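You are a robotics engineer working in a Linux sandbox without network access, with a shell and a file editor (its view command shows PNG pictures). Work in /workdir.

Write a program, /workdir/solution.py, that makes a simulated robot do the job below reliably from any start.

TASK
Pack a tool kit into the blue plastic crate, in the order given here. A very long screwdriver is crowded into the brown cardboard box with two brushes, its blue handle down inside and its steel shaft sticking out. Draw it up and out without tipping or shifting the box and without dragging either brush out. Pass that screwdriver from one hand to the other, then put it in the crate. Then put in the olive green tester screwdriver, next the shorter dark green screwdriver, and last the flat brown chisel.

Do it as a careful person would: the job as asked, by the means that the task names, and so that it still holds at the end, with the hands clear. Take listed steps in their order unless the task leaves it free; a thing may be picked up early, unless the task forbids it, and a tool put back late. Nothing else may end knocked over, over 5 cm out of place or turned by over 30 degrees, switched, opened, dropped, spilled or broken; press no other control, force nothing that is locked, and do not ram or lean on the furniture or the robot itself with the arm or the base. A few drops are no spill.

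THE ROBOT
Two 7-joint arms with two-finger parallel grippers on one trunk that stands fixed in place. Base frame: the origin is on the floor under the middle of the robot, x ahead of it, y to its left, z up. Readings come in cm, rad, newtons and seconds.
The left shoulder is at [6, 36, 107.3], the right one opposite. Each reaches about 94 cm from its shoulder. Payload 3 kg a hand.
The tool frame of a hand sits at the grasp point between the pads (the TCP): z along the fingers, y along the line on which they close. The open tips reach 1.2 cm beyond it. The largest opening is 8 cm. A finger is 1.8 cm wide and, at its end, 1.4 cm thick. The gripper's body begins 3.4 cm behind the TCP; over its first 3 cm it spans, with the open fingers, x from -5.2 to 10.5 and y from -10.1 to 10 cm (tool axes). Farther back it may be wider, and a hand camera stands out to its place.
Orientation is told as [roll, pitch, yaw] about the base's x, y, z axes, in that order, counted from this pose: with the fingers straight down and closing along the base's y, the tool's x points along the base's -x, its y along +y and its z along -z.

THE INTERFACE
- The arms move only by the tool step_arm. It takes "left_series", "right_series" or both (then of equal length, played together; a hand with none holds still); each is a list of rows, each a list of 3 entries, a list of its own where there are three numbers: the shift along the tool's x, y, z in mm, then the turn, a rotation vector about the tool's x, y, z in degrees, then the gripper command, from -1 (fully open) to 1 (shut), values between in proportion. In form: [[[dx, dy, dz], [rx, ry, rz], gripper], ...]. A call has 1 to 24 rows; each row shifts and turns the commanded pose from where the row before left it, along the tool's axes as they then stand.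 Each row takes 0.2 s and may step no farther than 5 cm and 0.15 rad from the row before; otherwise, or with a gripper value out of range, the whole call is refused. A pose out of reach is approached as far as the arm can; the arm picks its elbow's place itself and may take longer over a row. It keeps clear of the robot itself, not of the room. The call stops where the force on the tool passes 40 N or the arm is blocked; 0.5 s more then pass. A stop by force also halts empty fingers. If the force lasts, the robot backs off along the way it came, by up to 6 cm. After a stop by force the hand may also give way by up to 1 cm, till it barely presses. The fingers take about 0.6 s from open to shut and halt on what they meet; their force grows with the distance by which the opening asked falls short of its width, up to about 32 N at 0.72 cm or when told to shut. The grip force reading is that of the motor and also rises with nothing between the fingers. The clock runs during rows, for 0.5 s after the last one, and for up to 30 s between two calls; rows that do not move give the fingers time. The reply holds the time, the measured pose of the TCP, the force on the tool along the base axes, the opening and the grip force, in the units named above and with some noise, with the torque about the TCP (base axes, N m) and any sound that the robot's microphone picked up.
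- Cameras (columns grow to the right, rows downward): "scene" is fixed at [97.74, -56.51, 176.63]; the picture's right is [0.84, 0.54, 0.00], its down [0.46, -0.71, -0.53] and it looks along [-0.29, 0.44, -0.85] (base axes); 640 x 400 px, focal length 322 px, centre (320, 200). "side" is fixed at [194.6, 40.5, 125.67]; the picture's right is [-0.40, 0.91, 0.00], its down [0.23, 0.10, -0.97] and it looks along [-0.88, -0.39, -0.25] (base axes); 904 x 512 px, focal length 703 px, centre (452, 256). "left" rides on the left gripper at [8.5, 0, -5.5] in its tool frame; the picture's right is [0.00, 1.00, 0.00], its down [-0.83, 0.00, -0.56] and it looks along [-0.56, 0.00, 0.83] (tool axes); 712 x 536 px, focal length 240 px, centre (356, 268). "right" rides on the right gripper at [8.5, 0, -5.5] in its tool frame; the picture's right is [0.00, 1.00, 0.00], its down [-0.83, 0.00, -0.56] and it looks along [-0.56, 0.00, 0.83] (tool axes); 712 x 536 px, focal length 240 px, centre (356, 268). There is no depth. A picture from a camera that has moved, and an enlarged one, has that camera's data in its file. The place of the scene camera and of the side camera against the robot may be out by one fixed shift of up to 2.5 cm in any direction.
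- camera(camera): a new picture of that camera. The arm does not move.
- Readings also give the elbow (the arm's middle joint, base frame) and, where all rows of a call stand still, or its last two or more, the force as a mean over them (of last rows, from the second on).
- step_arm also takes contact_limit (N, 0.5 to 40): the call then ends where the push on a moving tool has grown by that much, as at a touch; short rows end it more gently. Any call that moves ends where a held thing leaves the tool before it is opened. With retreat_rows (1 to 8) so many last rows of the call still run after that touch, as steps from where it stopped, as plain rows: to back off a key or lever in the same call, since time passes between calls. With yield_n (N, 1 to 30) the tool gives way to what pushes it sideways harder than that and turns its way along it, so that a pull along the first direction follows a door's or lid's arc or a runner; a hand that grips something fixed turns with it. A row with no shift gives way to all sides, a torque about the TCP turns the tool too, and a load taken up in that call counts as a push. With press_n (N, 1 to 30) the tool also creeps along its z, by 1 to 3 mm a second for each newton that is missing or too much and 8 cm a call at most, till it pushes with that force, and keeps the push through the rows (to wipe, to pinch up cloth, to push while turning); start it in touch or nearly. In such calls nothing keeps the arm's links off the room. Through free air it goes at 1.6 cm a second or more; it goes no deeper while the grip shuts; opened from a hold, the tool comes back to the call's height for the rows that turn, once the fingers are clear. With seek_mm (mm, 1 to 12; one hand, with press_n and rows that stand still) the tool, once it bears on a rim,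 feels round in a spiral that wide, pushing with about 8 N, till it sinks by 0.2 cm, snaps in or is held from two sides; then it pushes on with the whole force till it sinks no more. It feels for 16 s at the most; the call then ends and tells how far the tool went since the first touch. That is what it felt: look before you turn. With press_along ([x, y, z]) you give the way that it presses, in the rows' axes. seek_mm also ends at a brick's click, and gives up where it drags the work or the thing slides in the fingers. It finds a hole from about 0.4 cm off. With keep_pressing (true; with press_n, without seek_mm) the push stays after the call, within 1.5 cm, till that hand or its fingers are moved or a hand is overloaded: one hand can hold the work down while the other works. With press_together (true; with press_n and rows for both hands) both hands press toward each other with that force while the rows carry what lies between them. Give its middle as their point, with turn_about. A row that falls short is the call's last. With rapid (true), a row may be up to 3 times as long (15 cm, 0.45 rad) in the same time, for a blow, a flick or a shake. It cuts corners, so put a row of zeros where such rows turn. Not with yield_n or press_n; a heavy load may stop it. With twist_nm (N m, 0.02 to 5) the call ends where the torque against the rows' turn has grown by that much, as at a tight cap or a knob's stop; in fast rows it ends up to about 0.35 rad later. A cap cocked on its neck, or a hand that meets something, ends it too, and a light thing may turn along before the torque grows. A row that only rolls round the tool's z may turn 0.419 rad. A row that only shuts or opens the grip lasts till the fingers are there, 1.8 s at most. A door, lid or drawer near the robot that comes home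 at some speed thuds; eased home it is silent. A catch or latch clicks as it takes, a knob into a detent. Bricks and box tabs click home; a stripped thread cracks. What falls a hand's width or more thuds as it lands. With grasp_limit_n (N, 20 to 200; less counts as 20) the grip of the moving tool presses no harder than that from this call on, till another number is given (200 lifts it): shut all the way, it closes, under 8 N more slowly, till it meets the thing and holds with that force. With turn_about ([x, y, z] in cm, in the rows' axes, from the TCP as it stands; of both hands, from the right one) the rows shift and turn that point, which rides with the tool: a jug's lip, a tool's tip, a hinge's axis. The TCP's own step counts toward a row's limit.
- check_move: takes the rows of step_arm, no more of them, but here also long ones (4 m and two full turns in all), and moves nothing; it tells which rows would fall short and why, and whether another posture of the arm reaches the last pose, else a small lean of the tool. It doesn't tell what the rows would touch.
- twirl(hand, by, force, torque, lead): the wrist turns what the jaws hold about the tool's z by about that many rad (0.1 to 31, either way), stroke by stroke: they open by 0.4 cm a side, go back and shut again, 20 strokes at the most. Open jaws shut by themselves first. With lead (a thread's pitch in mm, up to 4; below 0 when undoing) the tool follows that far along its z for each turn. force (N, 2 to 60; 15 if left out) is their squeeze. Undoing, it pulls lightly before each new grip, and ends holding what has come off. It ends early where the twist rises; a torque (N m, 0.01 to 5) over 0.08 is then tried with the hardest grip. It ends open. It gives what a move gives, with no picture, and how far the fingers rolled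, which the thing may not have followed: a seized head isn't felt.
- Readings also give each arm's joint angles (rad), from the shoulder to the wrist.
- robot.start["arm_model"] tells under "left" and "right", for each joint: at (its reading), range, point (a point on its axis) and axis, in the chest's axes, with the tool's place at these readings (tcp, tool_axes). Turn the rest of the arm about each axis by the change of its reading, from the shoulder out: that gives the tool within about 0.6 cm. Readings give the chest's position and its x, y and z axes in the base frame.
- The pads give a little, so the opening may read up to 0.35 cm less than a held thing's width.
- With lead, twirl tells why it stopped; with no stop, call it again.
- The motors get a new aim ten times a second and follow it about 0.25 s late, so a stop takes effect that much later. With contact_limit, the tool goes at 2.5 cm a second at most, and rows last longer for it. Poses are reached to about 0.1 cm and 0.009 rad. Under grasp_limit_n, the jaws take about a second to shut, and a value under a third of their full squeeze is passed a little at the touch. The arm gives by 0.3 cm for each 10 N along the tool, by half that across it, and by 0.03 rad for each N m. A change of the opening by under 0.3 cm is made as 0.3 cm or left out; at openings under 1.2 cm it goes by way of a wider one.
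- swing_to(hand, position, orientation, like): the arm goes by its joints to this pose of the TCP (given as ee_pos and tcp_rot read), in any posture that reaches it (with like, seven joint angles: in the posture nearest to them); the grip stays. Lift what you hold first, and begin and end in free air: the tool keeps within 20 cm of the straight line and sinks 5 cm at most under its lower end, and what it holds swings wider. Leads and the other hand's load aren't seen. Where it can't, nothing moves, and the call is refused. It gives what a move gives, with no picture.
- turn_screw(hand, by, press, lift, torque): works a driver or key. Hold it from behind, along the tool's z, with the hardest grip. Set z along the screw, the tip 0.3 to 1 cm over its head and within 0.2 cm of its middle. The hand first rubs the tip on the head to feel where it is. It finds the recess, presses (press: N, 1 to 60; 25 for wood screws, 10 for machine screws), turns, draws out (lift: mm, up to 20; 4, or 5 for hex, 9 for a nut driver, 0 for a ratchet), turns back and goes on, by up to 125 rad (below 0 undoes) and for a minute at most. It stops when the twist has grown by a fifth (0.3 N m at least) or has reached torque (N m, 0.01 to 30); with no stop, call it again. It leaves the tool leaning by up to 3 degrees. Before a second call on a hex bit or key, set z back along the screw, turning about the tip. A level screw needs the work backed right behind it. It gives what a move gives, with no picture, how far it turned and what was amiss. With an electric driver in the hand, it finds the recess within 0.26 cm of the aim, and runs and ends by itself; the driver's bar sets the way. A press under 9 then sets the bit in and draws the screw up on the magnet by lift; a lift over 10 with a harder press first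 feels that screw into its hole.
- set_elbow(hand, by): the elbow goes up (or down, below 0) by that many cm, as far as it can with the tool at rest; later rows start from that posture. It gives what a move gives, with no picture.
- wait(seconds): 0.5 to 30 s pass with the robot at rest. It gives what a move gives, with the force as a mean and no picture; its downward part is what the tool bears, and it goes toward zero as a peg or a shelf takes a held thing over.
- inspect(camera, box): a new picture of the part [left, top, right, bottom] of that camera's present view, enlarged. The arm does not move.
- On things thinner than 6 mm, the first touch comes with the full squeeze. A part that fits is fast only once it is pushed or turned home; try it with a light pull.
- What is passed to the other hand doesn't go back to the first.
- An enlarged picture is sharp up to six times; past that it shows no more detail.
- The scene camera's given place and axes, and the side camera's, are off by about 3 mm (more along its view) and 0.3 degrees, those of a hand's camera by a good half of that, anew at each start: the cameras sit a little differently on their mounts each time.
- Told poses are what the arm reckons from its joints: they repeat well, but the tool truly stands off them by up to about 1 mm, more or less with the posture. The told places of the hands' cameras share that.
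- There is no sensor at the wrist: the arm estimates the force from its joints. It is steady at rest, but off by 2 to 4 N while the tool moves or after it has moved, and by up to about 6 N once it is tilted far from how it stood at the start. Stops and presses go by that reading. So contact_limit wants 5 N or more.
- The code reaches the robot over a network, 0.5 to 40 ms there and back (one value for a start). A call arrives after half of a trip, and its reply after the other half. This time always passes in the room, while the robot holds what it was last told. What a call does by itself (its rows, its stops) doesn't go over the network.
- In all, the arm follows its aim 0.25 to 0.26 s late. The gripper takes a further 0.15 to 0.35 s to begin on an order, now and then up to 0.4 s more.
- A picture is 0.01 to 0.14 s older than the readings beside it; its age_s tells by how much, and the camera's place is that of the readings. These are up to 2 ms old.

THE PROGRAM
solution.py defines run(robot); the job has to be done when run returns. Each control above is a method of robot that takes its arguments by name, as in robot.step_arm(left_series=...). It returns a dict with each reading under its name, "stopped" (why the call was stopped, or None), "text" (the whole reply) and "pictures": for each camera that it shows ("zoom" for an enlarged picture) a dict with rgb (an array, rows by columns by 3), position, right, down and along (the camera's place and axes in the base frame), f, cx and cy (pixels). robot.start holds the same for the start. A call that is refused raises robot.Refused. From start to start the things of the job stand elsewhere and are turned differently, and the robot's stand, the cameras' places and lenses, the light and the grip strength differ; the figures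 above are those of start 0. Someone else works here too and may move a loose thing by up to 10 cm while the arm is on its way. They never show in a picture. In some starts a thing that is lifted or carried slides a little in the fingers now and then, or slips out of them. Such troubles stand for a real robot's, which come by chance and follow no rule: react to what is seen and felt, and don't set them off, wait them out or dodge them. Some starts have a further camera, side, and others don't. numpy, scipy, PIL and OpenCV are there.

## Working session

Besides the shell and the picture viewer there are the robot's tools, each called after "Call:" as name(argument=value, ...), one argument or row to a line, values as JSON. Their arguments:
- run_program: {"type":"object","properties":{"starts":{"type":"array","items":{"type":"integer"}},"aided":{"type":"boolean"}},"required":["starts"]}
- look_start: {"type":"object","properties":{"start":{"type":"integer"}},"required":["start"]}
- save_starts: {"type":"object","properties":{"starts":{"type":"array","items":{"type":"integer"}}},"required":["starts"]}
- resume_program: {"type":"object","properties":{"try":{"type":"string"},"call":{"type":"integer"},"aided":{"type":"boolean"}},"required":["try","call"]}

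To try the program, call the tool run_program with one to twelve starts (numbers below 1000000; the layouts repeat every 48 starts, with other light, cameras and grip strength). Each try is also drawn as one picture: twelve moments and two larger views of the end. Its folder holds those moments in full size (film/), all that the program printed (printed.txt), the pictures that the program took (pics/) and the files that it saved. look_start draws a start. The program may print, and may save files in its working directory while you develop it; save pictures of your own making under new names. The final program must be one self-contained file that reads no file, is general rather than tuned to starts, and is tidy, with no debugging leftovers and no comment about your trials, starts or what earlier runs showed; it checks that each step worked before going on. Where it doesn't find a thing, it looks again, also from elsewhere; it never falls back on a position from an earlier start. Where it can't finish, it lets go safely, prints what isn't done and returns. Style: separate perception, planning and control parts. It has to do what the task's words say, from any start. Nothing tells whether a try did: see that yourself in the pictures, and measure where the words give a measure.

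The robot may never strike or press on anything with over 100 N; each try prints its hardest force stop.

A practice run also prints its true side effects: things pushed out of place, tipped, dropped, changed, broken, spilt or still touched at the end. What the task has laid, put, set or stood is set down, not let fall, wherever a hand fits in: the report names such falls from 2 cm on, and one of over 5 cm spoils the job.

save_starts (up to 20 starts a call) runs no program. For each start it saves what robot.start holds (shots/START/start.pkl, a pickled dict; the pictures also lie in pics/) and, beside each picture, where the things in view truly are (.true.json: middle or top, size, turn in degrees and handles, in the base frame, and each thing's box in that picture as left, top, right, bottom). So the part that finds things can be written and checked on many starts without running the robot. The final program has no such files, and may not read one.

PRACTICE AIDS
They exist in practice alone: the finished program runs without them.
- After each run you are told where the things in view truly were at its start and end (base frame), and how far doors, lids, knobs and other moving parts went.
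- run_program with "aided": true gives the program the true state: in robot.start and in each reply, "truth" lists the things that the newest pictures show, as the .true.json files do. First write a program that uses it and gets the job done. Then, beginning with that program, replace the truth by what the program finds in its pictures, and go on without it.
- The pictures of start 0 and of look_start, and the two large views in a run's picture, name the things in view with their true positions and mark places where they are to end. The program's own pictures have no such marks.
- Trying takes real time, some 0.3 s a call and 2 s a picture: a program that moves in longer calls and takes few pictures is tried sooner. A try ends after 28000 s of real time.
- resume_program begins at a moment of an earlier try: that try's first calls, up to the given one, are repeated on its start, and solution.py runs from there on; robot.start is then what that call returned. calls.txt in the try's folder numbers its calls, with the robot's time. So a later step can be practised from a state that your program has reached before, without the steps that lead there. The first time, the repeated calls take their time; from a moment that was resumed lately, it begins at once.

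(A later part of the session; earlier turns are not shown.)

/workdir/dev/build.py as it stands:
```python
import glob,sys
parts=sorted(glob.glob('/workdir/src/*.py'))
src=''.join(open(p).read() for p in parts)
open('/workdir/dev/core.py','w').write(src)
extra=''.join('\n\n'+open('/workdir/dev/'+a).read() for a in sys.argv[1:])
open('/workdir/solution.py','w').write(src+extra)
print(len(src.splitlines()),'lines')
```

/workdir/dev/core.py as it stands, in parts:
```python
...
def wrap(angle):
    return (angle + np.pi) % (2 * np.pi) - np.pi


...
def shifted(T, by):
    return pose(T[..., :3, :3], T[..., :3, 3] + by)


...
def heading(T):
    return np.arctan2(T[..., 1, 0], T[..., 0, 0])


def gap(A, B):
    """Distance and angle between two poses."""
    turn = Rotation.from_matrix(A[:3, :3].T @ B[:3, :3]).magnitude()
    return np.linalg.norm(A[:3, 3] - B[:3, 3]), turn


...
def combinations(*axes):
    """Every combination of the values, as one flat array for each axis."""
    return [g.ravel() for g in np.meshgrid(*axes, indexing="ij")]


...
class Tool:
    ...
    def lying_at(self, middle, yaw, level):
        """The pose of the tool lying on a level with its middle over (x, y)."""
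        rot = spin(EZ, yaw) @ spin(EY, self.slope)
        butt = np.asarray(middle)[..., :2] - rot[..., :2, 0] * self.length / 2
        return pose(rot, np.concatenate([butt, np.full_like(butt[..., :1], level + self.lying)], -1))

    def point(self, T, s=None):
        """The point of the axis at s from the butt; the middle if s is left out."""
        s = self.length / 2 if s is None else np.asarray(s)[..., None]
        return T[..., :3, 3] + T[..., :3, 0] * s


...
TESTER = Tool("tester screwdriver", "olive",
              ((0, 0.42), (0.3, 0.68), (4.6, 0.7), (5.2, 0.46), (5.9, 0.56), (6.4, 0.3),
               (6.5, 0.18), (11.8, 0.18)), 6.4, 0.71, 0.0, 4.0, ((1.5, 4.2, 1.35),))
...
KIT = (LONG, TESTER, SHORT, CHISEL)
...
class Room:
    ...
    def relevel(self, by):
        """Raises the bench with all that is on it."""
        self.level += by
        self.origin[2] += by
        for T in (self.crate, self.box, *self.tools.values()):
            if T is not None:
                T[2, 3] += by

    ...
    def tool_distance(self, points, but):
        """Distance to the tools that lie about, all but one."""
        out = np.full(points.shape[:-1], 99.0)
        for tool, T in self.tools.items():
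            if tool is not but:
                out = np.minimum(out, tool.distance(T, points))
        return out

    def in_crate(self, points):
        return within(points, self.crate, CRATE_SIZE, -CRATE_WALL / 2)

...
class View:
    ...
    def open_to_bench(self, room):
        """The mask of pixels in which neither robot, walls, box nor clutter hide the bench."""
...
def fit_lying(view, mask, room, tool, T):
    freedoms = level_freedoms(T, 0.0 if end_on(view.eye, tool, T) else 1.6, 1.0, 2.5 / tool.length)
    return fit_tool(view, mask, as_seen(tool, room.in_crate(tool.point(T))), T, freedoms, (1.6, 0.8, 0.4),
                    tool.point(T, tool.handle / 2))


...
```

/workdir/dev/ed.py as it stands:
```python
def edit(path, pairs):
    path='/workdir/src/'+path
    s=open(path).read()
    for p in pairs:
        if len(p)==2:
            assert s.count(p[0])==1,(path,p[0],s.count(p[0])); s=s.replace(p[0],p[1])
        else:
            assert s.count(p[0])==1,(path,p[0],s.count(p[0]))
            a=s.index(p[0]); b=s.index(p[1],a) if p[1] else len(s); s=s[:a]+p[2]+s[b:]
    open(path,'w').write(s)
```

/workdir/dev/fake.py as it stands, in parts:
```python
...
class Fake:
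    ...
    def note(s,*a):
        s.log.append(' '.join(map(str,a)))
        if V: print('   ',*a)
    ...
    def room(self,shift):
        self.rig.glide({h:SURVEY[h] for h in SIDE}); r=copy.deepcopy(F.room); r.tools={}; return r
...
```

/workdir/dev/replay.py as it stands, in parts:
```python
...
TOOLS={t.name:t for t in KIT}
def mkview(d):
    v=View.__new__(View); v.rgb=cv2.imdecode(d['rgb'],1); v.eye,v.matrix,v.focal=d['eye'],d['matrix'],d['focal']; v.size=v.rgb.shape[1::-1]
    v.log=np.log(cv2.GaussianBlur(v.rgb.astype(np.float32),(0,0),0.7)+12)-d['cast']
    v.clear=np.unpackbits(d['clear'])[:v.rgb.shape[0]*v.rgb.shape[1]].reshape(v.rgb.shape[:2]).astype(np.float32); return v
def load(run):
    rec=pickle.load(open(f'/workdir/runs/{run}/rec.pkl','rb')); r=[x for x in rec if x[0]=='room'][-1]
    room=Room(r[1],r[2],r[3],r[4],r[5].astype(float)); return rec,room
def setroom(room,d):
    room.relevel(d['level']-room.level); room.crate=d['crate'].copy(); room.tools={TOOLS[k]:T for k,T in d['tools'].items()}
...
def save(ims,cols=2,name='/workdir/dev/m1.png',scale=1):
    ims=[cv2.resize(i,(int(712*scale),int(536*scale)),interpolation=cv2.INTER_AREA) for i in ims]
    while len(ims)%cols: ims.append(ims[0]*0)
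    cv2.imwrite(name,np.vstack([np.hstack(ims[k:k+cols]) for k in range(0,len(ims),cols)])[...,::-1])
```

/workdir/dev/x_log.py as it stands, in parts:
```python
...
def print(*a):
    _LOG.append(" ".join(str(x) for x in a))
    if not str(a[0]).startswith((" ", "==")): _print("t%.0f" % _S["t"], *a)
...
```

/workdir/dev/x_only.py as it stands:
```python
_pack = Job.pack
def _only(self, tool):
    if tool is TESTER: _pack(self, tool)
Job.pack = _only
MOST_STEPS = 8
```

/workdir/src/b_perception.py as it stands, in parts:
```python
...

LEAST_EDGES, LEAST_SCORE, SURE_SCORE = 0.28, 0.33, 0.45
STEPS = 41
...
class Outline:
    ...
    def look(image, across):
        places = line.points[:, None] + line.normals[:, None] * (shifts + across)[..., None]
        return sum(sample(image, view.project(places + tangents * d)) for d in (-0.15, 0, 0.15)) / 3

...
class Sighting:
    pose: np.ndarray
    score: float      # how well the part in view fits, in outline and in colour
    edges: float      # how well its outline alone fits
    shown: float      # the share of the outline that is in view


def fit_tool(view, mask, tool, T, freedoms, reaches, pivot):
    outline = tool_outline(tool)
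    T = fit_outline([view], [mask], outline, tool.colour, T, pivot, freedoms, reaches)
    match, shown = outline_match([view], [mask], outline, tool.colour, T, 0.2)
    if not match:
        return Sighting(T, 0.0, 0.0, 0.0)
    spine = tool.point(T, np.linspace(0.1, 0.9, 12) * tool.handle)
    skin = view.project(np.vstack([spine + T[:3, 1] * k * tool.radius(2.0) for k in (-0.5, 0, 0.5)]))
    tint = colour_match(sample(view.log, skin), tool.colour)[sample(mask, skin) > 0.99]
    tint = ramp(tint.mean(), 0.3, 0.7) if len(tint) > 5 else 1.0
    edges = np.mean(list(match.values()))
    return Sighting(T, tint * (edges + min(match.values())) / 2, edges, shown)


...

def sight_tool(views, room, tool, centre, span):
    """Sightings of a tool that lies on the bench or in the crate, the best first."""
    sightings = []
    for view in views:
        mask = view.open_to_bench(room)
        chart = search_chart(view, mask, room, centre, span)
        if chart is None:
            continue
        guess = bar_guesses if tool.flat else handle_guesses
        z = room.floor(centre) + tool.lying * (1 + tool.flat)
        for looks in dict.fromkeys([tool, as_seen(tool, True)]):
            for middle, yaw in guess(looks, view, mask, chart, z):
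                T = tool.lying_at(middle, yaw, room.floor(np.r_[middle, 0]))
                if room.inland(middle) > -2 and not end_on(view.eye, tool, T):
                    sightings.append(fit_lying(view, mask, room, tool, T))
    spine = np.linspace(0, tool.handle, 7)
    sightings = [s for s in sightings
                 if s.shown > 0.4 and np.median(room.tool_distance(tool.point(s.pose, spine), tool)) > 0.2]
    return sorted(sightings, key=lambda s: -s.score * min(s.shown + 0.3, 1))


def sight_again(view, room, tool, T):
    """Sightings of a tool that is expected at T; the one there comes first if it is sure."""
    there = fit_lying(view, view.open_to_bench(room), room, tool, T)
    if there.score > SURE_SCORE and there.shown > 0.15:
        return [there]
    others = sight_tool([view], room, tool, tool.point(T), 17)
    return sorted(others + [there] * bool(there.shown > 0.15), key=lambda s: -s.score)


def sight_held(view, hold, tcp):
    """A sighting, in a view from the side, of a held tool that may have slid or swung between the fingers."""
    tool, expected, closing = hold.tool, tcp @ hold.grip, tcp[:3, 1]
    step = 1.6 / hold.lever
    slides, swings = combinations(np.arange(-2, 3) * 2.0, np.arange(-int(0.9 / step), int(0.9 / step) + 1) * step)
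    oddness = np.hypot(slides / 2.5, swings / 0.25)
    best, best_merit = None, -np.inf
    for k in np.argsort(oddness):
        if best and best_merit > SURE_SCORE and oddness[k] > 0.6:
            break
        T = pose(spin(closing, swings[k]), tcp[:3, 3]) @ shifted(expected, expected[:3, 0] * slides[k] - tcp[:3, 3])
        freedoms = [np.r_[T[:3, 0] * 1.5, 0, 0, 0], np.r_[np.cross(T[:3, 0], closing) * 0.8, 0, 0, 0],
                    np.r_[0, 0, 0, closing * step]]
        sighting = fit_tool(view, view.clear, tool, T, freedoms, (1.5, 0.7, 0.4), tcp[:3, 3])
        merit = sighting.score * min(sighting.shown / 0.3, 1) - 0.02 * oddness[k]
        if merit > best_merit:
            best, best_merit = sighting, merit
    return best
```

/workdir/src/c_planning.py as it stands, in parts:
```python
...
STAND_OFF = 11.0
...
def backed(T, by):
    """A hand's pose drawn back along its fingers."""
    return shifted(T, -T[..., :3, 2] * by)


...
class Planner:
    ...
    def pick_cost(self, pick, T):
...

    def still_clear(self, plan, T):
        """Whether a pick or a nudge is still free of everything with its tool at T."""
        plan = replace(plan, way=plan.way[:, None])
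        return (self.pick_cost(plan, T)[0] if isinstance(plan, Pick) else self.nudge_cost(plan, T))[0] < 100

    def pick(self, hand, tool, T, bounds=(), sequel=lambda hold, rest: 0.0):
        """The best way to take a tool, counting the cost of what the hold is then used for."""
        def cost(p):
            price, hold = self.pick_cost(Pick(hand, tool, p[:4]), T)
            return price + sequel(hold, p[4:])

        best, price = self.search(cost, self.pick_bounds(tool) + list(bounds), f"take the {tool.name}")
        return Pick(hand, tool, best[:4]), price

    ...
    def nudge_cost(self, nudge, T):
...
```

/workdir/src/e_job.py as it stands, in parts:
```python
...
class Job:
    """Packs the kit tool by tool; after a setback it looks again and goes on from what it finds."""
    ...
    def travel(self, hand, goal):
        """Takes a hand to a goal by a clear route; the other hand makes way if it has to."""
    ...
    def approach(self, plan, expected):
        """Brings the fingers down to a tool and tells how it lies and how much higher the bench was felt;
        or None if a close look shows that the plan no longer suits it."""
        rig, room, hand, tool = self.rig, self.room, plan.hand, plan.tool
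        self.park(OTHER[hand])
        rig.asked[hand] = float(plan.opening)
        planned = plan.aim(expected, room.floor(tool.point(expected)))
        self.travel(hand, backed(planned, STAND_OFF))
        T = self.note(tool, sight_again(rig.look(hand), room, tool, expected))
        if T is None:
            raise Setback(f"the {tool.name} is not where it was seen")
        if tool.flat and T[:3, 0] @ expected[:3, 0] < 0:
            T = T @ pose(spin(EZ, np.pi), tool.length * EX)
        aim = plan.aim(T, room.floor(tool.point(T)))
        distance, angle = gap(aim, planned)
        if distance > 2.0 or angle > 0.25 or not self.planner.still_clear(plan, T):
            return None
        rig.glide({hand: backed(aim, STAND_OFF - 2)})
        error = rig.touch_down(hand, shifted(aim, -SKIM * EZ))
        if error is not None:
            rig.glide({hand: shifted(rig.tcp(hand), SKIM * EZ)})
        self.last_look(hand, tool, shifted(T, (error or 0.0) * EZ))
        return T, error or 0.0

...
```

```bash
cd /workdir && cat dev/replay.py && ls runs/029_start40/pics | grep png | tr '\n' ' ' && dev/py - <<'EOF'
import cv2,numpy as np,glob
fs=sorted(glob.glob('/workdir/runs/029_start40/pics/*.png'))[-10:]
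print(fs)
ims=[cv2.imread(f) for f in (fs[-1],fs[-2],fs[-3],fs[-4])]
cv2.imwrite('/workdir/dev/m1.png',np.vstack([np.hstack(ims[:2]),np.hstack(ims[2:])]))
EOF
```

```text
"""helpers to replay rec.pkl perception records"""
import sys,pickle,glob
sys.path.insert(0,'/workdir/dev')
import core
from core import *
np.set_printoptions(precision=2,suppress=True,linewidth=200)
TOOLS={t.name:t for t in KIT}
def mkview(d):
    v=View.__new__(View); v.rgb=cv2.imdecode(d['rgb'],1); v.eye,v.matrix,v.focal=d['eye'],d['matrix'],d['focal']; v.size=v.rgb.shape[1::-1]
    v.log=np.log(cv2.GaussianBlur(v.rgb.astype(np.float32),(0,0),0.7)+12)-d['cast']
    v.clear=np.unpackbits(d['clear'])[:v.rgb.shape[0]*v.rgb.shape[1]].reshape(v.rgb.shape[:2]).astype(np.float32); return v
def load(run):
    rec=pickle.load(open(f'/workdir/runs/{run}/rec.pkl','rb')); r=[x for x in rec if x[0]=='room'][-1]
    room=Room(r[1],r[2],r[3],r[4],r[5].astype(float)); return rec,room
def setroom(room,d):
    room.relevel(d['level']-room.level); room.crate=d['crate'].copy(); room.tools={TOOLS[k]:T for k,T in d['tools'].items()}
def overlay(view,tool,T,mask=None,col=(255,0,255),im=None):
    if im is None:
        im=view.rgb.copy(); 
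        if mask is not None: im[mask<0.5]=im[mask<0.5]//2+40
    for p in view.project(tool_outline(tool)(T,view.eye).points):
        if np.abs(p).max()<3000: cv2.circle(im,(int(p[0]),int(p[1])),1,col,-1)
    return im
def save(ims,cols=2,name='/workdir/dev/m1.png',scale=1):
    ims=[cv2.resize(i,(int(712*scale),int(536*scale)),interpolation=cv2.INTER_AREA) for i in ims]
    while len(ims)%cols: ims.append(ims[0]*0)
    cv2.imwrite(name,np.vstack([np.hstack(ims[k:k+cols]) for k in range(0,len(ims),cols)])[...,::-1])
000_left.png 000_right.png 000_scene.png 000_side.png 002_left.png 003_right.png 005_left.png 006_right.png 009_left.png 010_right.png 012_left.png 013_right.png 015_left.png 016_right.png 017_zoom.png 019_zoom.png 024_right.png 030_right.png 036_zoom.png 039_right.png 045_right.png 051_zoom.png 054_right.png 057_zoom.png 062_right.png 066_right.png 069_zoom.png 073_right.png 077_right.png 080_zoom.png 083_right.png ['/workdir/runs/029_start40/pics/051_zoom.png', '/workdir/runs/029_start40/pics/054_right.png', '/workdir/runs/029_start40/pics/057_zoom.png', '/workdir/runs/029_start40/pics/062_right.png', '/workdir/runs/029_start40/pics/066_right.png', '/workdir/runs/029_start40/pics/069_zoom.png', '/workdir/runs/029_start40/pics/073_right.png', '/workdir/runs/029_start40/pics/077_right.png', '/workdir/runs/029_start40/pics/080_zoom.png', '/workdir/runs/029_start40/pics/083_right.png']
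```

View /workdir/dev/m1.png

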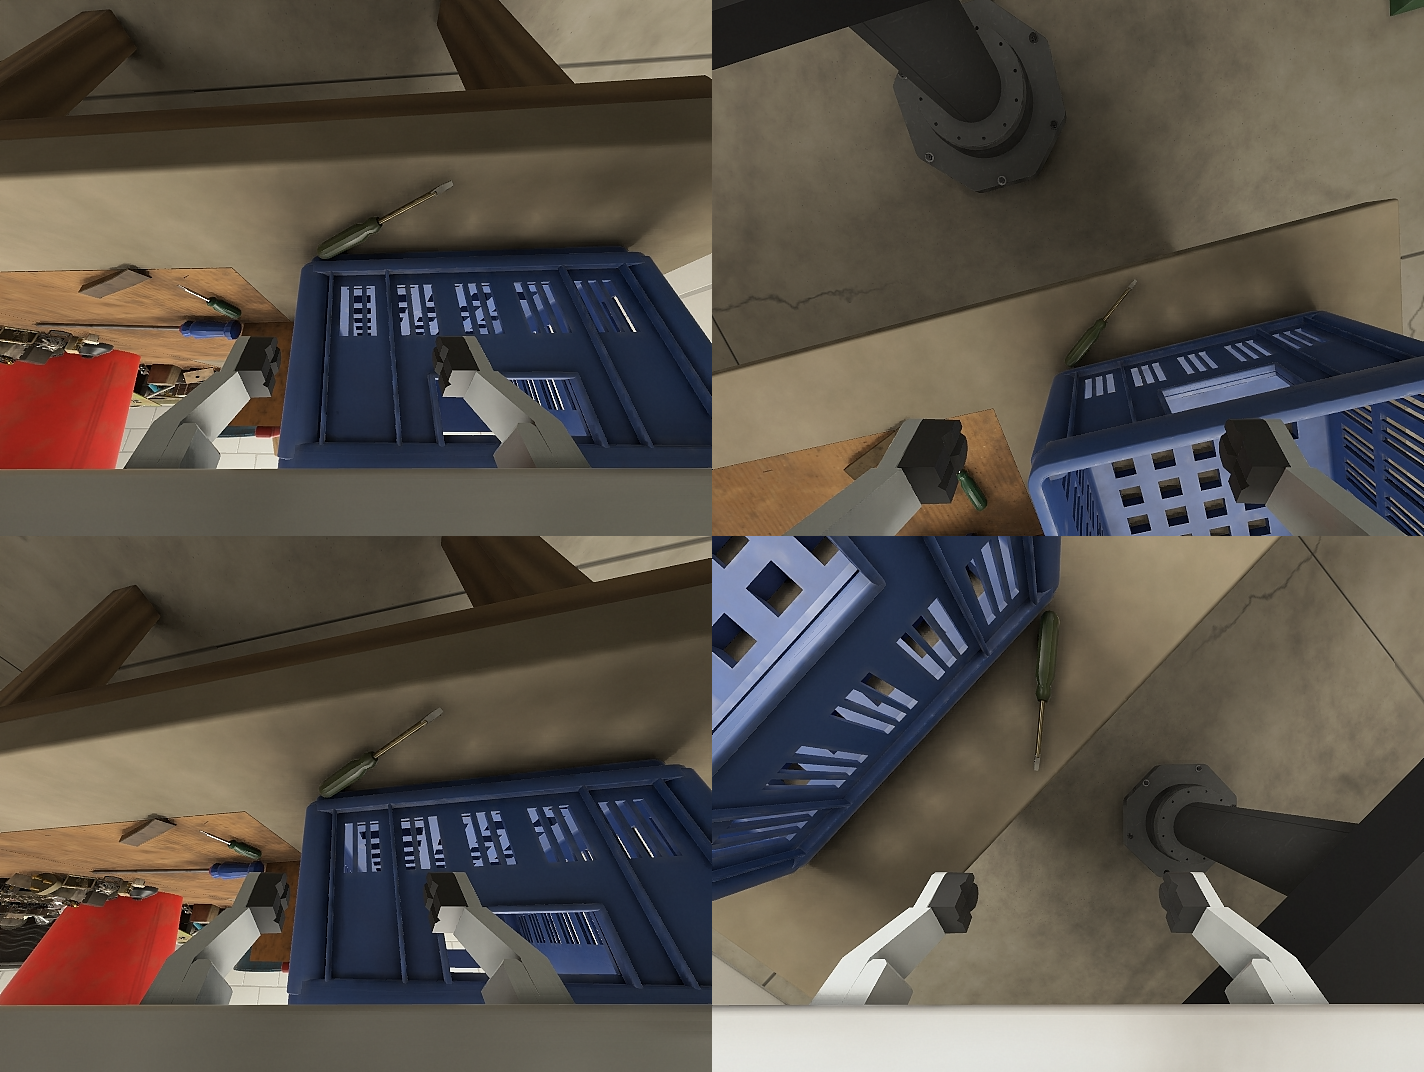

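```bash
cd /workdir && cat > dev/t_again.py <<'EOF'
from replay import *
rng=np.random.default_rng(0); rows=[]
for run in sorted(glob.glob('/workdir/runs/02[89]_*'))+sorted(glob.glob('/workdir/runs/017_*')):
    try: rec,room=load(run.split('/')[-1])
    except Exception as e: continue
    for r in rec:
        if r[0]!='again': continue
        v=mkview(r[1][0]); setroom(room,r[2]); tool=TOOLS[r[3]]; T=r[4]; true=r[5]; mask=v.open_to_bench(room)
        s=fit_lying(v,mask,room,tool,T); inc=int(room.in_crate(tool.point(T)))
        ok=true is not None and np.linalg.norm(tool.point(s.pose)[:2]-true[0][:2])<1.3
        if s.shown>0.15: rows.append((KIT.index(tool),inc,int(ok),s.score,s.edges,s.shown,0))
        if true is None: continue
        for k in range(5):
            a=rng.uniform(0,6.28); d=rng.uniform(3,9)*np.array([np.cos(a),np.sin(a),0]); M=shifted(T,d)
            if room.in_crate(tool.point(M))!=inc: continue
            s=fit_lying(v,mask,room,tool,M); ok=np.linalg.norm(tool.point(s.pose)[:2]-true[0][:2])<1.3
            if s.shown>0.15 and not ok: rows.append((KIT.index(tool),inc,0,s.score,s.edges,s.shown,1))
rows=np.array(rows); np.save('/tmp/again.npy',rows)
for inc in (0,1):
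  for t in range(4):
    for ok in (1,0):
        q=rows[(rows[:,0]==t)&(rows[:,1]==inc)&(rows[:,2]==ok)]
        if len(q): print('crate' if inc else 'bench',KIT[t].name[:6],'there' if ok else 'gone ',len(q),'score',np.percentile(q[:,3],(0,5,50) if ok else (50,95,100)),'edges',np.percentile(q[:,4],(0,5,50) if ok else (50,95,100)), 'edges|shown>.6',np.percentile(q[q[:,5]>.6,4],(0,5,50) if ok else (50,95,100)) if (q[:,5]>.6).any() else '')
EOF
dev/py dev/t_again.py
```

```text
bench long s there 53 score [0.38 0.39 0.65] edges [0.46 0.49 0.71] edges|shown>.6 [0.55 0.56 0.72]
bench long s gone  293 score [0.02 0.6  0.64] edges [0.17 0.63 0.73] edges|shown>.6 [0.17 0.65 0.73]
bench tester there 43 score [0.23 0.31 0.68] edges [0.64 0.65 0.74] edges|shown>.6 [0.64 0.65 0.74]
bench tester gone  287 score [0.   0.23 0.73] edges [0.14 0.46 0.77] edges|shown>.6 [0.13 0.38 0.72]
bench short  there 34 score [0.43 0.56 0.63] edges [0.58 0.63 0.69] edges|shown>.6 [0.58 0.63 0.69]
bench short  gone  184 score [0.   0.   0.19] edges [0.11 0.27 0.4 ] edges|shown>.6 [0.11 0.27 0.4 ]
bench chisel there 33 score [0.42 0.45 0.56] edges [0.43 0.48 0.58] edges|shown>.6 [0.43 0.48 0.58]
bench chisel gone  170 score [0.14 0.25 0.29] edges [0.2  0.35 0.42] edges|shown>.6 [0.2  0.35 0.42]
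crate long s there 22 score [0.41 0.42 0.58] edges [0.51 0.56 0.64] edges|shown>.6 [0.51 0.56 0.63]
crate long s gone  115 score [0.   0.27 0.57] edges [0.19 0.41 0.61] edges|shown>.6 [0.19 0.42 0.61]
crate tester there 21 score [0.42 0.43 0.56] edges [0.5  0.52 0.65] edges|shown>.6 [0.5  0.52 0.65]
crate tester gone  104 score [0.   0.   0.19] edges [0.2 0.3 0.4] edges|shown>.6 [0.2  0.31 0.4 ]
crate short  there 20 score [0.58 0.58 0.64] edges [0.68 0.68 0.71] edges|shown>.6 [0.68 0.68 0.71]
crate short  gone  98 score [0.   0.   0.21] edges [0.21 0.3  0.43] edges|shown>.6 [0.21 0.31 0.43]
crate chisel there 20 score [0.27 0.38 0.51] edges [0.42 0.48 0.55] edges|shown>.6 [0.42 0.48 0.55]
crate chisel gone  99 score [0.   0.3  0.36] edges [0.38 0.56 0.65] edges|shown>.6 [0.37 0.55 0.65]
```

```bash
cd /workdir && dev/py - <<'EOF'
from ed import edit
edit('b_perception.py',[
("LEAST_EDGES, LEAST_SCORE, SURE_SCORE = 0.28, 0.33, 0.45","LEAST_EDGES, SURE_EDGES = 0.28, 0.62\nLEAST_SCORE, SURE_SCORE = 0.33, 0.45"),
("""    spine = np.linspace(0, tool.handle, 7)
    sightings = [s for s in sightings
                 if s.shown > 0.4 and np.median(room.tool_distance(tool.point(s.pose, spine), tool)) > 0.2]
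    return sorted(""","""    sightings = [s for s in sightings if s.shown > 0.4 and could_lie(room, tool, s.pose)]
    return sorted("""),
("def sight_tool(views,","""def could_lie(room, tool, T):
    \"\"\"Whether a tool at T would lie neither through the crate's wall nor where another tool does.\"\"\"
    butt_inside, tip_inside = room.in_crate(tool.point(T, [0, tool.length]))
    spine = tool.point(T, np.linspace(0, tool.handle, 7))
    return butt_inside == tip_inside and np.median(room.tool_distance(spine, tool)) > 0.2


def sight_tool(views,"""),
("""    if there.score > SURE_SCORE and there.shown > 0.15:
        return [there]
""","""    if there.edges > SURE_EDGES and there.shown > 0.6 and not tool.flat:
        return [replace(there, score=there.edges)]
    if there.score > SURE_SCORE and there.shown > 0.15:
        return [there]
"""),
("combinations(np.arange(-2, 3) * 2.0, np.arange(-int(0.9 / step), int(0.9 / step) + 1) * step)","combinations(np.arange(-5, 6) * 2.0, np.arange(-int(0.9 / step), int(0.9 / step) + 1) * step)"),
])
EOF
python3 dev/build.py x_log.py x_only.py
```

```text
2103 lines
```

Call:
run_program(
  starts=[40,88,136],
  aided=true,
)

```text
start 40: the program ran to its end; ended at 350 s after 87 calls; force stops 0; side effects: none; picture: runs/030_start40/film.png
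truly, at the start (base frame, cm): screwdriver middle [76.7, -20.6, 76.1], turned -90.0 degrees; resale crate top [77.0, 28.0, 76.2], turned 0.0 degrees; tester screwdriver middle [54.3, 23.3, 75.7], turned 94.0 degrees; screwdriver middle [67.1, -1.1, 75.8], turned -169.0 degrees; cold chisel middle [61.7, -9.3, 75.5], turned 112.0 degrees; box middle [87.1, 4.1, 82.5], turned -178.0 degrees; hand brush middle [93.2, 4.4, 89.4], turned -178.0 degrees; wire brush middle [92.1, -0.1, 86.1], turned -180.0 degrees
truly, at the end (base frame, cm): screwdriver middle [76.7, -20.6, 76.1], turned -90.0 degrees; resale crate top [77.0, 28.0, 76.2], turned 0.0 degrees; tester screwdriver middle [51.1, 15.7, 75.7], turned -162.0 degrees; screwdriver middle [67.1, -1.1, 75.8], turned -169.0 degrees; cold chisel middle [61.7, -9.3, 75.5], turned 112.0 degrees; box middle [87.1, 4.1, 82.5], turned -178.0 degrees
t213 Setback: the tester screwdriver is not where it was seen.
t340 Stopped: the tester screwdriver could not be packed.
t340 Not packed: long screwdriver, tester screwdriver, short screwdriver, chisel.

start 88: the program ran to its end; ended at 303 s after 70 calls; force stops 0; side effects: none; picture: runs/030_start88/film.png
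truly, at the start (base frame, cm): screwdriver middle [76.7, -20.6, 76.1], turned -90.0 degrees; resale crate top [77.0, 28.0, 76.2], turned 0.0 degrees; tester screwdriver middle [54.3, 23.3, 75.7], turned 94.0 degrees; screwdriver middle [67.1, -1.1, 75.8], turned -169.0 degrees; cold chisel middle [61.7, -9.3, 75.5], turned 112.0 degrees; box middle [87.1, 4.1, 82.5], turned -178.0 degrees; plastic crate middle [77.0, 28.0, 83.5], turned 0.0 degrees
truly, at the end (base frame, cm): screwdriver middle [76.7, -20.6, 76.1], turned -90.0 degrees; resale crate top [77.0, 28.0, 76.2], turned 0.0 degrees; tester screwdriver middle [52.4, 20.3, 75.7], turned 143.0 degrees; screwdriver middle [67.1, -1.1, 75.8], turned -169.0 degrees; cold chisel middle [61.7, -9.3, 75.5], turned 112.0 degrees; box middle [87.1, 4.1, 82.5], turned -178.0 degrees
t180 Setback: the tester screwdriver is not where it was seen.
t295 Stopped: the tester screwdriver could not be packed.
t295 Not packed: long screwdriver, tester screwdriver, short screwdriver, chisel.

start 136: the program ran to its end; ended at 285 s after 74 calls; force stops 0; side effects: none; picture: runs/030_start136/film.png
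truly, at the start (base frame, cm): screwdriver middle [76.7, -20.6, 76.1], turned -90.0 degrees; resale crate top [77.0, 28.0, 76.2], turned 0.0 degrees; tester screwdriver middle [54.3, 23.3, 75.7], turned 94.0 degrees; screwdriver middle [67.1, -1.1, 75.8], turned -169.0 degrees; cold chisel middle [61.7, -9.3, 75.5], turned 112.0 degrees; box middle [87.1, 4.1, 82.5], turned -178.0 degrees; plastic crate middle [77.0, 28.0, 83.5], turned 0.0 degrees; hand brush middle [93.2, 4.4, 89.4], turned -178.0 degrees
truly, at the end (base frame, cm): screwdriver middle [76.7, -20.6, 76.1], turned -90.0 degrees; resale crate top [77.0, 28.0, 76.2], turned 0.0 degrees; tester screwdriver middle [52.3, 20.3, 75.7], turned 141.0 degrees; screwdriver middle [67.1, -1.1, 75.8], turned -169.0 degrees; cold chisel middle [61.7, -9.3, 75.5], turned 112.0 degrees; box middle [87.1, 4.1, 82.5], turned -178.0 degrees
t110 Setback: the tester screwdriver is not where it was seen.
t173 Setback: the tester screwdriver is not where it was seen.
t276 Stopped: the tester screwdriver could not be packed.
t276 Not packed: long screwdriver, tester screwdriver, short screwdriver, chisel.
```

```bash
cd /workdir && for s in 40 88; do grep -v "^    #\|route\|plan look" runs/030_start$s/log.txt | tail -n +6 | sed 's/tester screwdriver//; s/ | [^e]*e[^e]*\(expected\|true\)/ \1/' | cut -c1-170; echo; done
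```

```text
== fetch 
  plan nudge right [13.68 -0.17 -0.6   7.   -1.64 -0.5  -0.29] 7.5s
  again  [54.49 23.15 75.73] 95 s0.76 e0.76 v0.78 expected [54.25 23.56 75.73] true ([54.3, 23.3, 75.7], 94.0, 0) 0.0s
  last  [54.97 22.78 75.7 ] 95 s0.55 e0.60 v1.00 expected [54.49 23.15 75.7 ] true ([54.3, 23.3, 75.7], 94.0, 0)
== push
== fetch 
  sight  [54.14 22.71 75.73] 94 s0.62 e0.69 v1.00 true ([54.1, 22.7, 75.7], 94.0, 23) 0.1s
  plan nudge right [15.54  0.83 -0.6   5.88 -1.84 -0.43 -0.2 ] 7.3s
  again  [54.17 22.55 75.73] 95 s0.71 e0.71 v1.00 expected [54.14 22.71 75.73] true ([54.1, 22.7, 75.7], 94.0, 23) 0.0s
  last  [54.71 22.   75.66] 96 s0.46 e0.57 v0.78 expected [54.17 22.55 75.66] true ([54.1, 22.7, 75.7], 94.0, 23)
== push
== fetch 
  sight  [54.06 22.67 75.73] 95 s0.69 e0.72 v1.00 true ([54.1, 22.7, 75.7], 94.0, 23) 0.1s
  plan nudge right [13.58  0.74 -0.6   6.98 -1.92 -0.39 -0.16] 7.6s
  again  [54.27 22.52 75.73] 94 s0.71 e0.71 v0.96 expected [54.06 22.67 75.73] true ([54.1, 22.7, 75.7], 94.0, 23) 0.0s
  last  [54.32 22.16 75.72] 94 s0.46 e0.59 v0.67 expected [54.27 22.52 75.72] true ([54.1, 22.7, 75.7], 94.0, 23)
== push
== fetch 
  sight  [56.01 15.51 75.73] -59 s0.68 e0.71 v0.66 true ([53.2, 20.2, 75.7], 121.0, 23) 0.1s
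  plan take the  [  1.54  -0.57  -0.42   0.74  63.93 -20.66   2.42  -0.08   0.03   0.  ] cost 14.1 5.1s
  sight  [53.39 20.   75.73] 122 s0.31 e0.74 v0.78 true ([53.2, 20.2, 75.7], 121.0, 23) 0.1s
  again  [53.39 20.   75.73] 122 s0.31 e0.74 v0.78 | [56.2  15.21 75.73] -61 s0.15 e0.56 v0.57 expected [56.01 15.51 75.73] true ([53.2, 20.2, 75.7], 121.0, 23) 0.2s
Setback: the  is not where it was seen.
== recover
== fetch 
  sight  [53.16 20.33 75.73] 122 s0.59 e0.66 v0.98 true ([53.2, 20.2, 75.7], 121.0, 23) 0.1s
  plan take the  [  4.2    0.54   0.46   0.79  57.41 -15.74  -0.77   0.08  -0.05   0.  ] cost 15.2 4.6s
  again  [53.39 19.99 75.73] 122 s0.72 e0.72 v0.77 expected [53.16 20.33 75.73] true ([53.2, 20.2, 75.7], 121.0, 23) 0.0s
== fetch 
  plan nudge right [11.78 -0.34  0.32  2.   -2.43 -0.25 -0.13] 7.7s
  again  [53.45 19.89 75.73] 122 s0.71 e0.71 v0.79 expected [53.39 19.99 75.73] true ([53.2, 20.2, 75.7], 121.0, 23) 0.1s
  last  [53.55 19.95 75.69] 123 s0.20 e0.53 v1.00 expected [53.45 19.89 75.69] true ([53.2, 20.2, 75.7], 121.0, 23)
== push
== fetch 
  sight  [56.6  15.78 75.73] -45 s0.75 e0.76 v0.57 true ([52.6, 19.6, 75.7], 136.0, 23) 0.1s
  plan take the  [  1.99  -0.71  -0.43   0.49  59.59 -21.55   1.86   0.02   0.01   0.  ] cost 9.4 1.0s
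  again  [57.21 15.52 75.73] -42 s0.60 e0.71 v0.39 expected [56.6  15.78 75.73] true ([52.6, 19.6, 75.7], 136.0, 23) 0.0s
== fetch 
  plan nudge right [ 0.05  0.45  0.05  4.85  0.6  -0.48 -0.38] 8.6s
  again  [56.99 15.68 75.73] -42 s0.71 e0.72 v0.40 expected [57.21 15.52 75.73] true ([52.6, 19.6, 75.7], 136.0, 23) 0.0s
  last  [56.96 15.66 75.69] -46 s0.24 e0.47 v1.00 expected [56.99 15.68 75.69] true ([52.6, 19.6, 75.7], 136.0, 23)
== push
Stopped: the  could not be packed.
Not packed: long screwdriver, , short screwdriver, chisel.
== finish

== fetch 
  plan nudge right [13.17 -0.41 -0.6   6.49 -1.94 -0.39 -0.06] 7.3s
  again  [55.28 22.46 75.31] 93 s0.71 e0.71 v0.67 expected [54.2  23.38 75.31] true ([54.3, 23.3, 75.7], 94.0, 0) 0.1s
== fetch 
  plan nudge right [13.57  0.95 -0.6   6.1  -1.68 -0.54 -0.32] 6.9s
  again  [55.41 22.5  75.31] 97 s0.71 e0.72 v0.59 expected [55.28 22.46 75.31] true ([54.3, 23.3, 75.7], 94.0, 0) 0.0s
  last  [55.26 22.5  75.76] 94 s0.52 e0.58 v1.00 expected [55.41 22.5  75.76] true ([54.3, 23.3, 75.7], 94.0, 0)
== push
== fetch 
  sight  [53.3  20.85 75.31] 113 s0.61 e0.72 v0.76 true ([53.4, 21.2, 75.7], 113.0, 23) 0.1s
  plan nudge right [11.78 -0.43  0.19  2.   -2.26 -0.32 -0.11] 6.6s
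  again  [54.23 20.41 75.31] 114 s0.67 e0.67 v0.72 expected [53.3  20.85 75.31] true ([53.4, 21.2, 75.7], 113.0, 23) 0.0s
  last  [53.81 20.75 75.78] 115 s0.45 e0.63 v0.93 expected [54.23 20.41 75.78] true ([53.4, 21.2, 75.7], 113.0, 23)
== push
== fetch 
  sight  [56.22 16.2  75.31] -54 s0.68 e0.71 v0.60 true ([52.8, 20.9, 75.7], 127.0, 23) 0.1s
  plan take the  [ 1.52 -0.65 -0.42  0.68 52.73  1.43 -0.38 -0.1   0.02  0.  ] cost 14.5 4.7s
  sight  [53.68 20.27 75.31] 127 s0.21 e0.68 v0.70 true ([52.8, 20.9, 75.7], 127.0, 23) 0.1s
  again  [56.97 15.81 75.31] -55 s0.23 e0.67 v0.34 expected [56.22 16.2  75.31] true ([52.8, 20.9, 75.7], 127.0, 23) 0.1s
Setback: the  is not where it was seen.
== recover
== fetch 
  sight  [53.1  20.84 75.31] 128 s0.54 e0.66 v0.88 true ([52.8, 20.9, 75.7], 127.0, 23) 0.1s
  plan nudge right [11.8  -0.08  0.55  2.12  0.15  0.36  0.02] 6.9s
  again  [52.75 20.94 75.31] 128 s0.67 e0.67 v0.93 expected [53.1  20.84 75.31] true ([52.8, 20.9, 75.7], 127.0, 23) 0.0s
== fetch 
  plan take the  [ 4.2   0.57  0.45  0.62 56.45 -0.23  0.79  0.07  0.01  0.  ] cost 13.7 1.3s
  again  [53.81 20.27 75.31] 128 s0.67 e0.67 v0.67 expected [52.75 20.94 75.31] true ([52.8, 20.9, 75.7], 127.0, 23) 0.0s
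== fetch 
  plan nudge right [11.78 -0.03  0.25  2.   -2.57 -0.28 -0.12] 7.2s
  again  [53.63 20.16 75.31] 128 s0.68 e0.68 v0.71 expected [53.81 20.27 75.31] true ([52.8, 20.9, 75.7], 127.0, 23) 0.1s
== fetch 
  plan nudge right [11.79 -0.32  0.33  2.   -2.65 -0.19 -0.02] 7.4s
  again  [53.64 20.13 75.31] 128 s0.72 e0.72 v0.73 expected [53.63 20.16 75.31] true ([52.8, 20.9, 75.7], 127.0, 23) 0.0s
  last  [53.52 20.04 75.75] 128 s0.49 e0.53 v1.00 expected [53.64 20.13 75.75] true ([52.8, 20.9, 75.7], 127.0, 23)
== push
Stopped: the  could not be packed.
Not packed: long screwdriver, , short screwdriver, chisel.
== finish
```

```bash
cd /workdir && dev/py - <<'EOF'
from ed import edit
edit('b_perception.py',[
("""    shown: float      # the share of the outline that is in view
""","""    shown: float      # the share of the outline that is in view
    shaft: float = 0  # how plainly its shaft is seen
"""),
("    return Sighting(T, tint * (edges + min(match.values())) / 2, edges, shown)","    return Sighting(T, tint * (edges + min(match.values())) / 2, edges, shown, tint * match.get(3, 0))"),
("key=lambda s: -s.score * min(s.shown + 0.3, 1))","key=lambda s: -s.score * min(s.shown + 0.3, 1) - 0.5 * s.shaft)"),
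("""    butt_inside, tip_inside = room.in_crate(tool.point(T, [0, tool.length]))
    spine = tool.point(T, np.linspace(0, tool.handle, 7))
    return butt_inside == tip_inside and np.median""","""    inside = room.in_crate(tool.point(T, np.linspace(0, tool.length, 20)))
    spine = tool.point(T, np.linspace(0, tool.handle, 7))
    return inside.all() == inside.any() and np.median"""),
("""    others = sight_tool([view], room, tool, tool.point(T), 17)
    return sorted(others + [there] * bool(there.shown > 0.15), key=lambda s: -s.score)""",
"""    others = sight_tool([view], room, tool, tool.point(T), 17)
    return sorted(others + [there] * bool(there.shown > 0.15), key=lambda s: -s.score - 0.5 * s.shaft)"""),
])
edit('c_planning.py',[
("    def still_clear(self","    def pick(self",'''    def adapt(self, plan, expected, seen):
        """The pose of the tool for a pick or a nudge to aim at: the seen one, or one a little toward
        the expected one if that keeps the hand clear. None if the plan no longer suits."""
        tool, single = plan.tool, replace(plan, way=plan.way[:, None])
        floor = self.room.floor(tool.point(seen))
        distance, angle = gap(plan.aim(seen, floor), plan.aim(expected, floor))
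        shift, turn = tool.point(expected) - tool.point(seen), wrap(heading(expected) - heading(seen))
        for share in (0, 0.35, 0.7, 1):
            T = tool.lying_at(tool.point(seen) + share * shift, heading(seen) + share * turn, floor)
            cost = self.pick_cost(single, T)[0] if isinstance(plan, Pick) else self.nudge_cost(single, T)
            if cost[0] < 100 and distance < 2.0 and angle < 0.25 and share * distance < 0.6:
                return T
        return None

'''),
])
edit('e_job.py',[
("        planned = plan.aim(expected","        T = self.note(tool, sight_again(rig.look(hand), room, tool, expected))\n        if T is None","        self.travel(hand, backed(plan.aim(expected, room.floor(tool.point(expected))), STAND_OFF))\n"),
("""        aim = plan.aim(T, room.floor(tool.point(T)))
        distance, angle = gap(aim, planned)
        if distance > 2.0 or angle > 0.25 or not self.planner.still_clear(plan, T):
            return None
""","""        T = self.planner.adapt(plan, expected, T)
        if T is None:
            return None
        aim = plan.aim(T, room.floor(tool.point(T)))
"""),
])
open('/workdir/dev/x_only.py','w').write('''_pack = Job.pack
def _only(self, tool):
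    if tool is TESTER:
        self.room.relevel(75.0 - self.room.level); _pack(self, tool)
Job.pack = _only
MOST_STEPS = 14
''')
EOF
python3 dev/build.py x_log.py x_only.py; dev/py dev/fake.py 11
```

```text
2112 lines
 11 ok   falls 0.3 0.4 -0.0 0.1 hand 1.6 arm 1.8 load 1.4 other 2.7 reach 1.4 shoves 0 grasps 6 t252 cpu27
```

Call:
run_program(
  starts=[40,88,136],
  aided=true,
)

```text
start 40: the program ran to its end; ended at 287 s after 100 calls; force stops 0; side effects: none; picture: runs/031_start40/film.png
truly, at the start (base frame, cm): screwdriver middle [76.7, -20.6, 76.1], turned -90.0 degrees; resale crate top [77.0, 28.0, 76.2], turned 0.0 degrees; tester screwdriver middle [54.3, 23.3, 75.7], turned 94.0 degrees; screwdriver middle [67.1, -1.1, 75.8], turned -169.0 degrees; cold chisel middle [61.7, -9.3, 75.5], turned 112.0 degrees; box middle [87.1, 4.1, 82.5], turned -178.0 degrees; hand brush middle [93.2, 4.4, 89.4], turned -178.0 degrees; wire brush middle [92.1, -0.1, 86.1], turned -180.0 degrees
truly, at the end (base frame, cm): screwdriver middle [76.7, -20.6, 76.1], turned -90.0 degrees; resale crate top [77.1, 28.0, 76.2], turned 0.0 degrees; tester screwdriver middle [73.6, 24.3, 76.9], turned -92.0 degrees; screwdriver middle [67.1, -1.1, 75.8], turned -169.0 degrees; cold chisel middle [61.7, -9.3, 75.5], turned 112.0 degrees; box middle [87.1, 4.1, 82.5], turned -178.0 degrees
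t175 Setback: a move was stopped: stopped in row 7 (right hand): the held thing left the tool; the commanded pose is now the measured one.
t283 The tester screwdriver is in the crate.

start 88: the program ran to its end; ended at 277 s after 91 calls; force stops 0; side effects: none; picture: runs/031_start88/film.png
truly, at the start (base frame, cm): screwdriver middle [76.7, -20.6, 76.1], turned -90.0 degrees; resale crate top [77.0, 28.0, 76.2], turned 0.0 degrees; tester screwdriver middle [54.3, 23.3, 75.7], turned 94.0 degrees; screwdriver middle [67.1, -1.1, 75.8], turned -169.0 degrees; cold chisel middle [61.7, -9.3, 75.5], turned 112.0 degrees; box middle [87.1, 4.1, 82.5], turned -178.0 degrees; plastic crate middle [77.0, 28.0, 83.5], turned 0.0 degrees
truly, at the end (base frame, cm): screwdriver middle [76.7, -20.6, 76.1], turned -90.0 degrees; resale crate top [77.2, 28.0, 76.2], turned 0.0 degrees; tester screwdriver middle [73.0, 24.8, 76.9], turned -93.0 degrees; screwdriver middle [67.1, -1.1, 75.8], turned -169.0 degrees; cold chisel middle [61.7, -9.3, 75.5], turned 112.0 degrees; box middle [87.1, 4.1, 82.5], turned -178.0 degrees
t112 Setback: the tester screwdriver is not where it was seen.
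t273 The tester screwdriver is in the crate.

start 136: the program ran to its end; ended at 331 s after 103 calls; force stops 0; side effects: none; picture: runs/031_start136/film.png
truly, at the start (base frame, cm): screwdriver middle [76.7, -20.6, 76.1], turned -90.0 degrees; resale crate top [77.0, 28.0, 76.2], turned 0.0 degrees; tester screwdriver middle [54.3, 23.3, 75.7], turned 94.0 degrees; screwdriver middle [67.1, -1.1, 75.8], turned -169.0 degrees; cold chisel middle [61.7, -9.3, 75.5], turned 112.0 degrees; box middle [87.1, 4.1, 82.5], turned -178.0 degrees; plastic crate middle [77.0, 28.0, 83.5], turned 0.0 degrees; hand brush middle [93.2, 4.4, 89.4], turned -178.0 degrees
truly, at the end (base frame, cm): screwdriver middle [76.7, -20.6, 76.1], turned -90.0 degrees; resale crate top [77.0, 28.0, 76.2], turned 0.0 degrees; tester screwdriver middle [74.5, 23.9, 76.9], turned -76.0 degrees; screwdriver middle [67.1, -1.1, 75.8], turned -169.0 degrees; cold chisel middle [61.7, -9.3, 75.5], turned 112.0 degrees; box middle [87.1, 4.1, 82.5], turned -178.0 degrees
t237 Setback: the right elbow has strayed.
t327 The tester screwdriver is in the crate.
```

```bash
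cd /workdir && for s in 40 88 136; do grep -v "^    #\|route\|plan look\|crate moved" runs/031_start$s/log.txt | tail -n +6 | sed 's/tester screwdriver//; s/ | [^e]*e[^e]*\(expected\|true\)/ \1/' | cut -c1-130 | grep -v "last\|again"; echo; done; grep -n "left the tool" -B8 runs/031_start40/log.txt | cut -c1-190 | head -30
```

```text
== fetch 
  plan nudge right [15.65 -0.15 -0.6   6.38 -1.92 -0.4  -0.1 ] 7.3s
== push
== fetch 
  sight  [53.45 20.63 75.71] 114 s0.63 e0.70 v1.00 true ([53.5, 20.6, 75.7], 113.0, 23) 0.1s
  plan nudge right [11.8  -0.56  0.2   2.   -2.21 -0.39 -0.27] 7.2s
  sight  [53.72 20.33 75.71] 114 s0.43 e0.64 v0.78 true ([53.5, 20.6, 75.7], 113.0, 23) 0.1s
== push
== fetch 
  sight  [52.83 20.21 75.71] 129 s0.58 e0.68 v0.90 true ([52.8, 20.2, 75.7], 128.0, 23) 0.1s
  plan take the  [  4.2    0.43   0.45   0.68  58.75 -18.28  -0.69  -0.1    0.03   0.  ] cost 14.4 4.6s
== lay_nearer
  plan lay the  on the bench [ 59.04 -21.44  -1.35  -0.1   -0.05   0.  ] cost 1.9 0.7s
Setback: a move was stopped: stopped in row 7 (right hand): the held thing left the tool; the commanded pose is now the measured o
== recover
== fetch 
  sight  [50.72 19.86 75.74] -173 s0.70 e0.73 v0.93 true ([50.7, 19.9, 75.7], -173.0, 113) 0.1s
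  plan take the  [  4.19   0.27   0.29  -0.03  56.24 -24.39  -1.13  -0.07  -0.01   0.  ] cost 2.0 1.0s
== lay_nearer
  plan lay the  on the bench [69.38 -9.65 -1.6   0.02 -0.05  0.  ] cost 1.4 0.6s
== fetch 
  plan take the  [ 3.15 -0.61  0.05 -0.    4.74 -0.07 -0.67 -0.02  0.02 -3.09] cost 0.3 0.9s
== stow
  plan lay the  in the crate [-3.09 -1.02 -1.6  -0.01 -0.02 -1.48] cost 0.6 0.5s
The  is in the crate.
== finish

== fetch 
  plan nudge right [15.58 -0.03 -0.59  7.   -1.91 -0.42 -0.16] 8.1s
== push
== fetch 
  sight  [55.83 15.94 75.71] -63 s0.63 e0.69 v0.71 true ([53.2, 21.0, 75.7], 119.0, 23) 0.1s
  plan take the  [  1.61  -0.81  -0.44   0.8   58.96 -20.54   1.92  -0.03   0.02   0.  ] cost 15.6 4.5s
  sight  [53.55 20.62 75.71] 120 s0.27 e0.64 v0.77 | [56.16 15.7  75.71] -64 s0.13 e0.48 v0.56 true ([53.2, 21.0, 75.7], 119.0, 23
Setback: the  is not where it was seen.
== recover
== fetch 
  sight  [53.36 20.86 75.71] 120 s0.57 e0.66 v0.96 true ([53.2, 21.0, 75.7], 119.0, 23) 0.1s
  plan nudge right [11.78 -0.82  0.33  2.   -2.43 -0.27 -0.18] 7.4s
== push
== fetch 
  sight  [52.73 20.13 75.71] 136 s0.53 e0.64 v0.88 true ([52.6, 20.5, 75.7], 135.0, 23) 0.1s
  plan take the  [  4.12   0.16   0.46   0.54  57.5  -24.01  -0.64   0.06  -0.04   0.  ] cost 10.8 5.2s
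== lay_nearer
  plan lay the  on the bench [69.96 -9.87 -1.63 -0.05 -0.05  0.  ] cost 2.0 0.5s
== fetch 
  plan take the  [ 4.2  -0.37 -0.02 -0.    2.95  1.03 -0.82 -0.    0.05 -0.82] cost 0.3 0.8s
== stow
  plan lay the  in the crate [-3.89 -1.66 -1.62 -0.01 -0.01 -3.05] cost 0.6 0.4s
The  is in the crate.
== finish

== fetch 
  plan nudge right [13.22 -0.19 -0.6   6.04 -1.84 -0.47 -0.19] 7.9s
== push
== fetch 
  sight  [53.36 21.01 75.71] 111 s0.39 e0.54 v1.00 true ([53.4, 21.1, 75.7], 112.0, 23) 0.1s
  plan nudge right [11.76 -0.95 -0.    2.   -2.19 -0.39 -0.22] 6.8s
  sight  [53.59 20.85 75.71] 112 s0.38 e0.58 v0.79 true ([53.4, 21.1, 75.7], 112.0, 23) 0.1s
== push
== fetch 
  sight  [55.85 16.3  75.71] -55 s0.59 e0.63 v0.70 true ([52.8, 20.8, 75.7], 126.0, 23) 0.1s
  plan take the  [  1.5   -0.85  -0.38   0.65  59.34 -23.87   1.78   0.09  -0.01   0.  ] cost 10.2 1.0s
  sight  [53.02 20.56 75.71] 126 s0.42 e0.66 v0.80 true ([52.8, 20.8, 75.7], 126.0, 23) 0.1s
== fetch 
  plan nudge right [11.79 -0.27  0.55  2.1  -2.34 -0.29 -0.31] 7.6s
== push
== fetch 
  sight  [52.3  20.11 75.71] 142 s0.55 e0.62 v0.88 true ([52.3, 20.1, 75.7], 141.0, 23) 0.1s
  plan take the  [  4.06   0.82   0.42   0.56  62.88 -18.99   2.3    0.04  -0.04   0.  ] cost 11.6 1.2s
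== lay_nearer
  plan lay the  on the bench [ 59.02 -21.46  -1.34  -0.1   -0.05   0.  ] cost 1.8 0.8s
Setback: the right elbow has strayed.
== recover
== untangle
== lay_nearer
  plan lay the  on the bench [ 59.23 -21.49  -1.34  -0.1   -0.05   0.  ] cost 1.4 0.7s
== fetch 
  plan take the  [ 3.26 -1.   -0.04 -0.   -3.06 -1.67 -0.99 -0.03  0.01 -0.37] cost 0.1 1.0s
== stow
  plan lay the  in the crate [-3.14 -1.3  -1.32 -0.01  0.   -3.82] cost 0.8 0.5s
The  is in the crate.
== finish

84-    #49 camera {'camera': 'right'}
85-  last tester screwdriver [53.74 19.6  75.74] 131 s0.29 e0.48 v0.89 expected [52.83 20.21 75.74] true ([52.8, 20.2, 75.7], 128.0, 23)
86-    #50 t169 r 1r [53.95, 18.83, 76.59] [-0.   -0.44 -0.2 ] w 1.29 F [0.9, -1.6, 0.8]  
87-    #51 t169 r 1r [53.95, 18.83, 76.59] [-0.   -0.44 -0.2 ] w 1.29 F [0.9, -1.4, 0.6]  
88-    #52 t171 r 7r c [53.76, 18.92, 79.98] [-0.   -0.44 -0.2 ] w 1.26 F [-2.8, -1.0, -1.3]  
89-== lay_nearer
90-  plan lay the tester screwdriver on the bench [ 59.04 -21.44  -1.35  -0.1   -0.05   0.  ] cost 1.9 0.7s
91-  route right 2 0.9s
92:    #53 t175 r 17r [53.31, 16.53, 82.77] [-0.06 -0.34  0.13] w 0.0 F [0.2, 1.0, 0.3] stopped in row 7 (right hand): the held thing left the tool; the commanded pose is now the measured on
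93:Setback: a move was stopped: stopped in row 7 (right hand): the held thing left the tool; the commanded pose is now the measured one.
```

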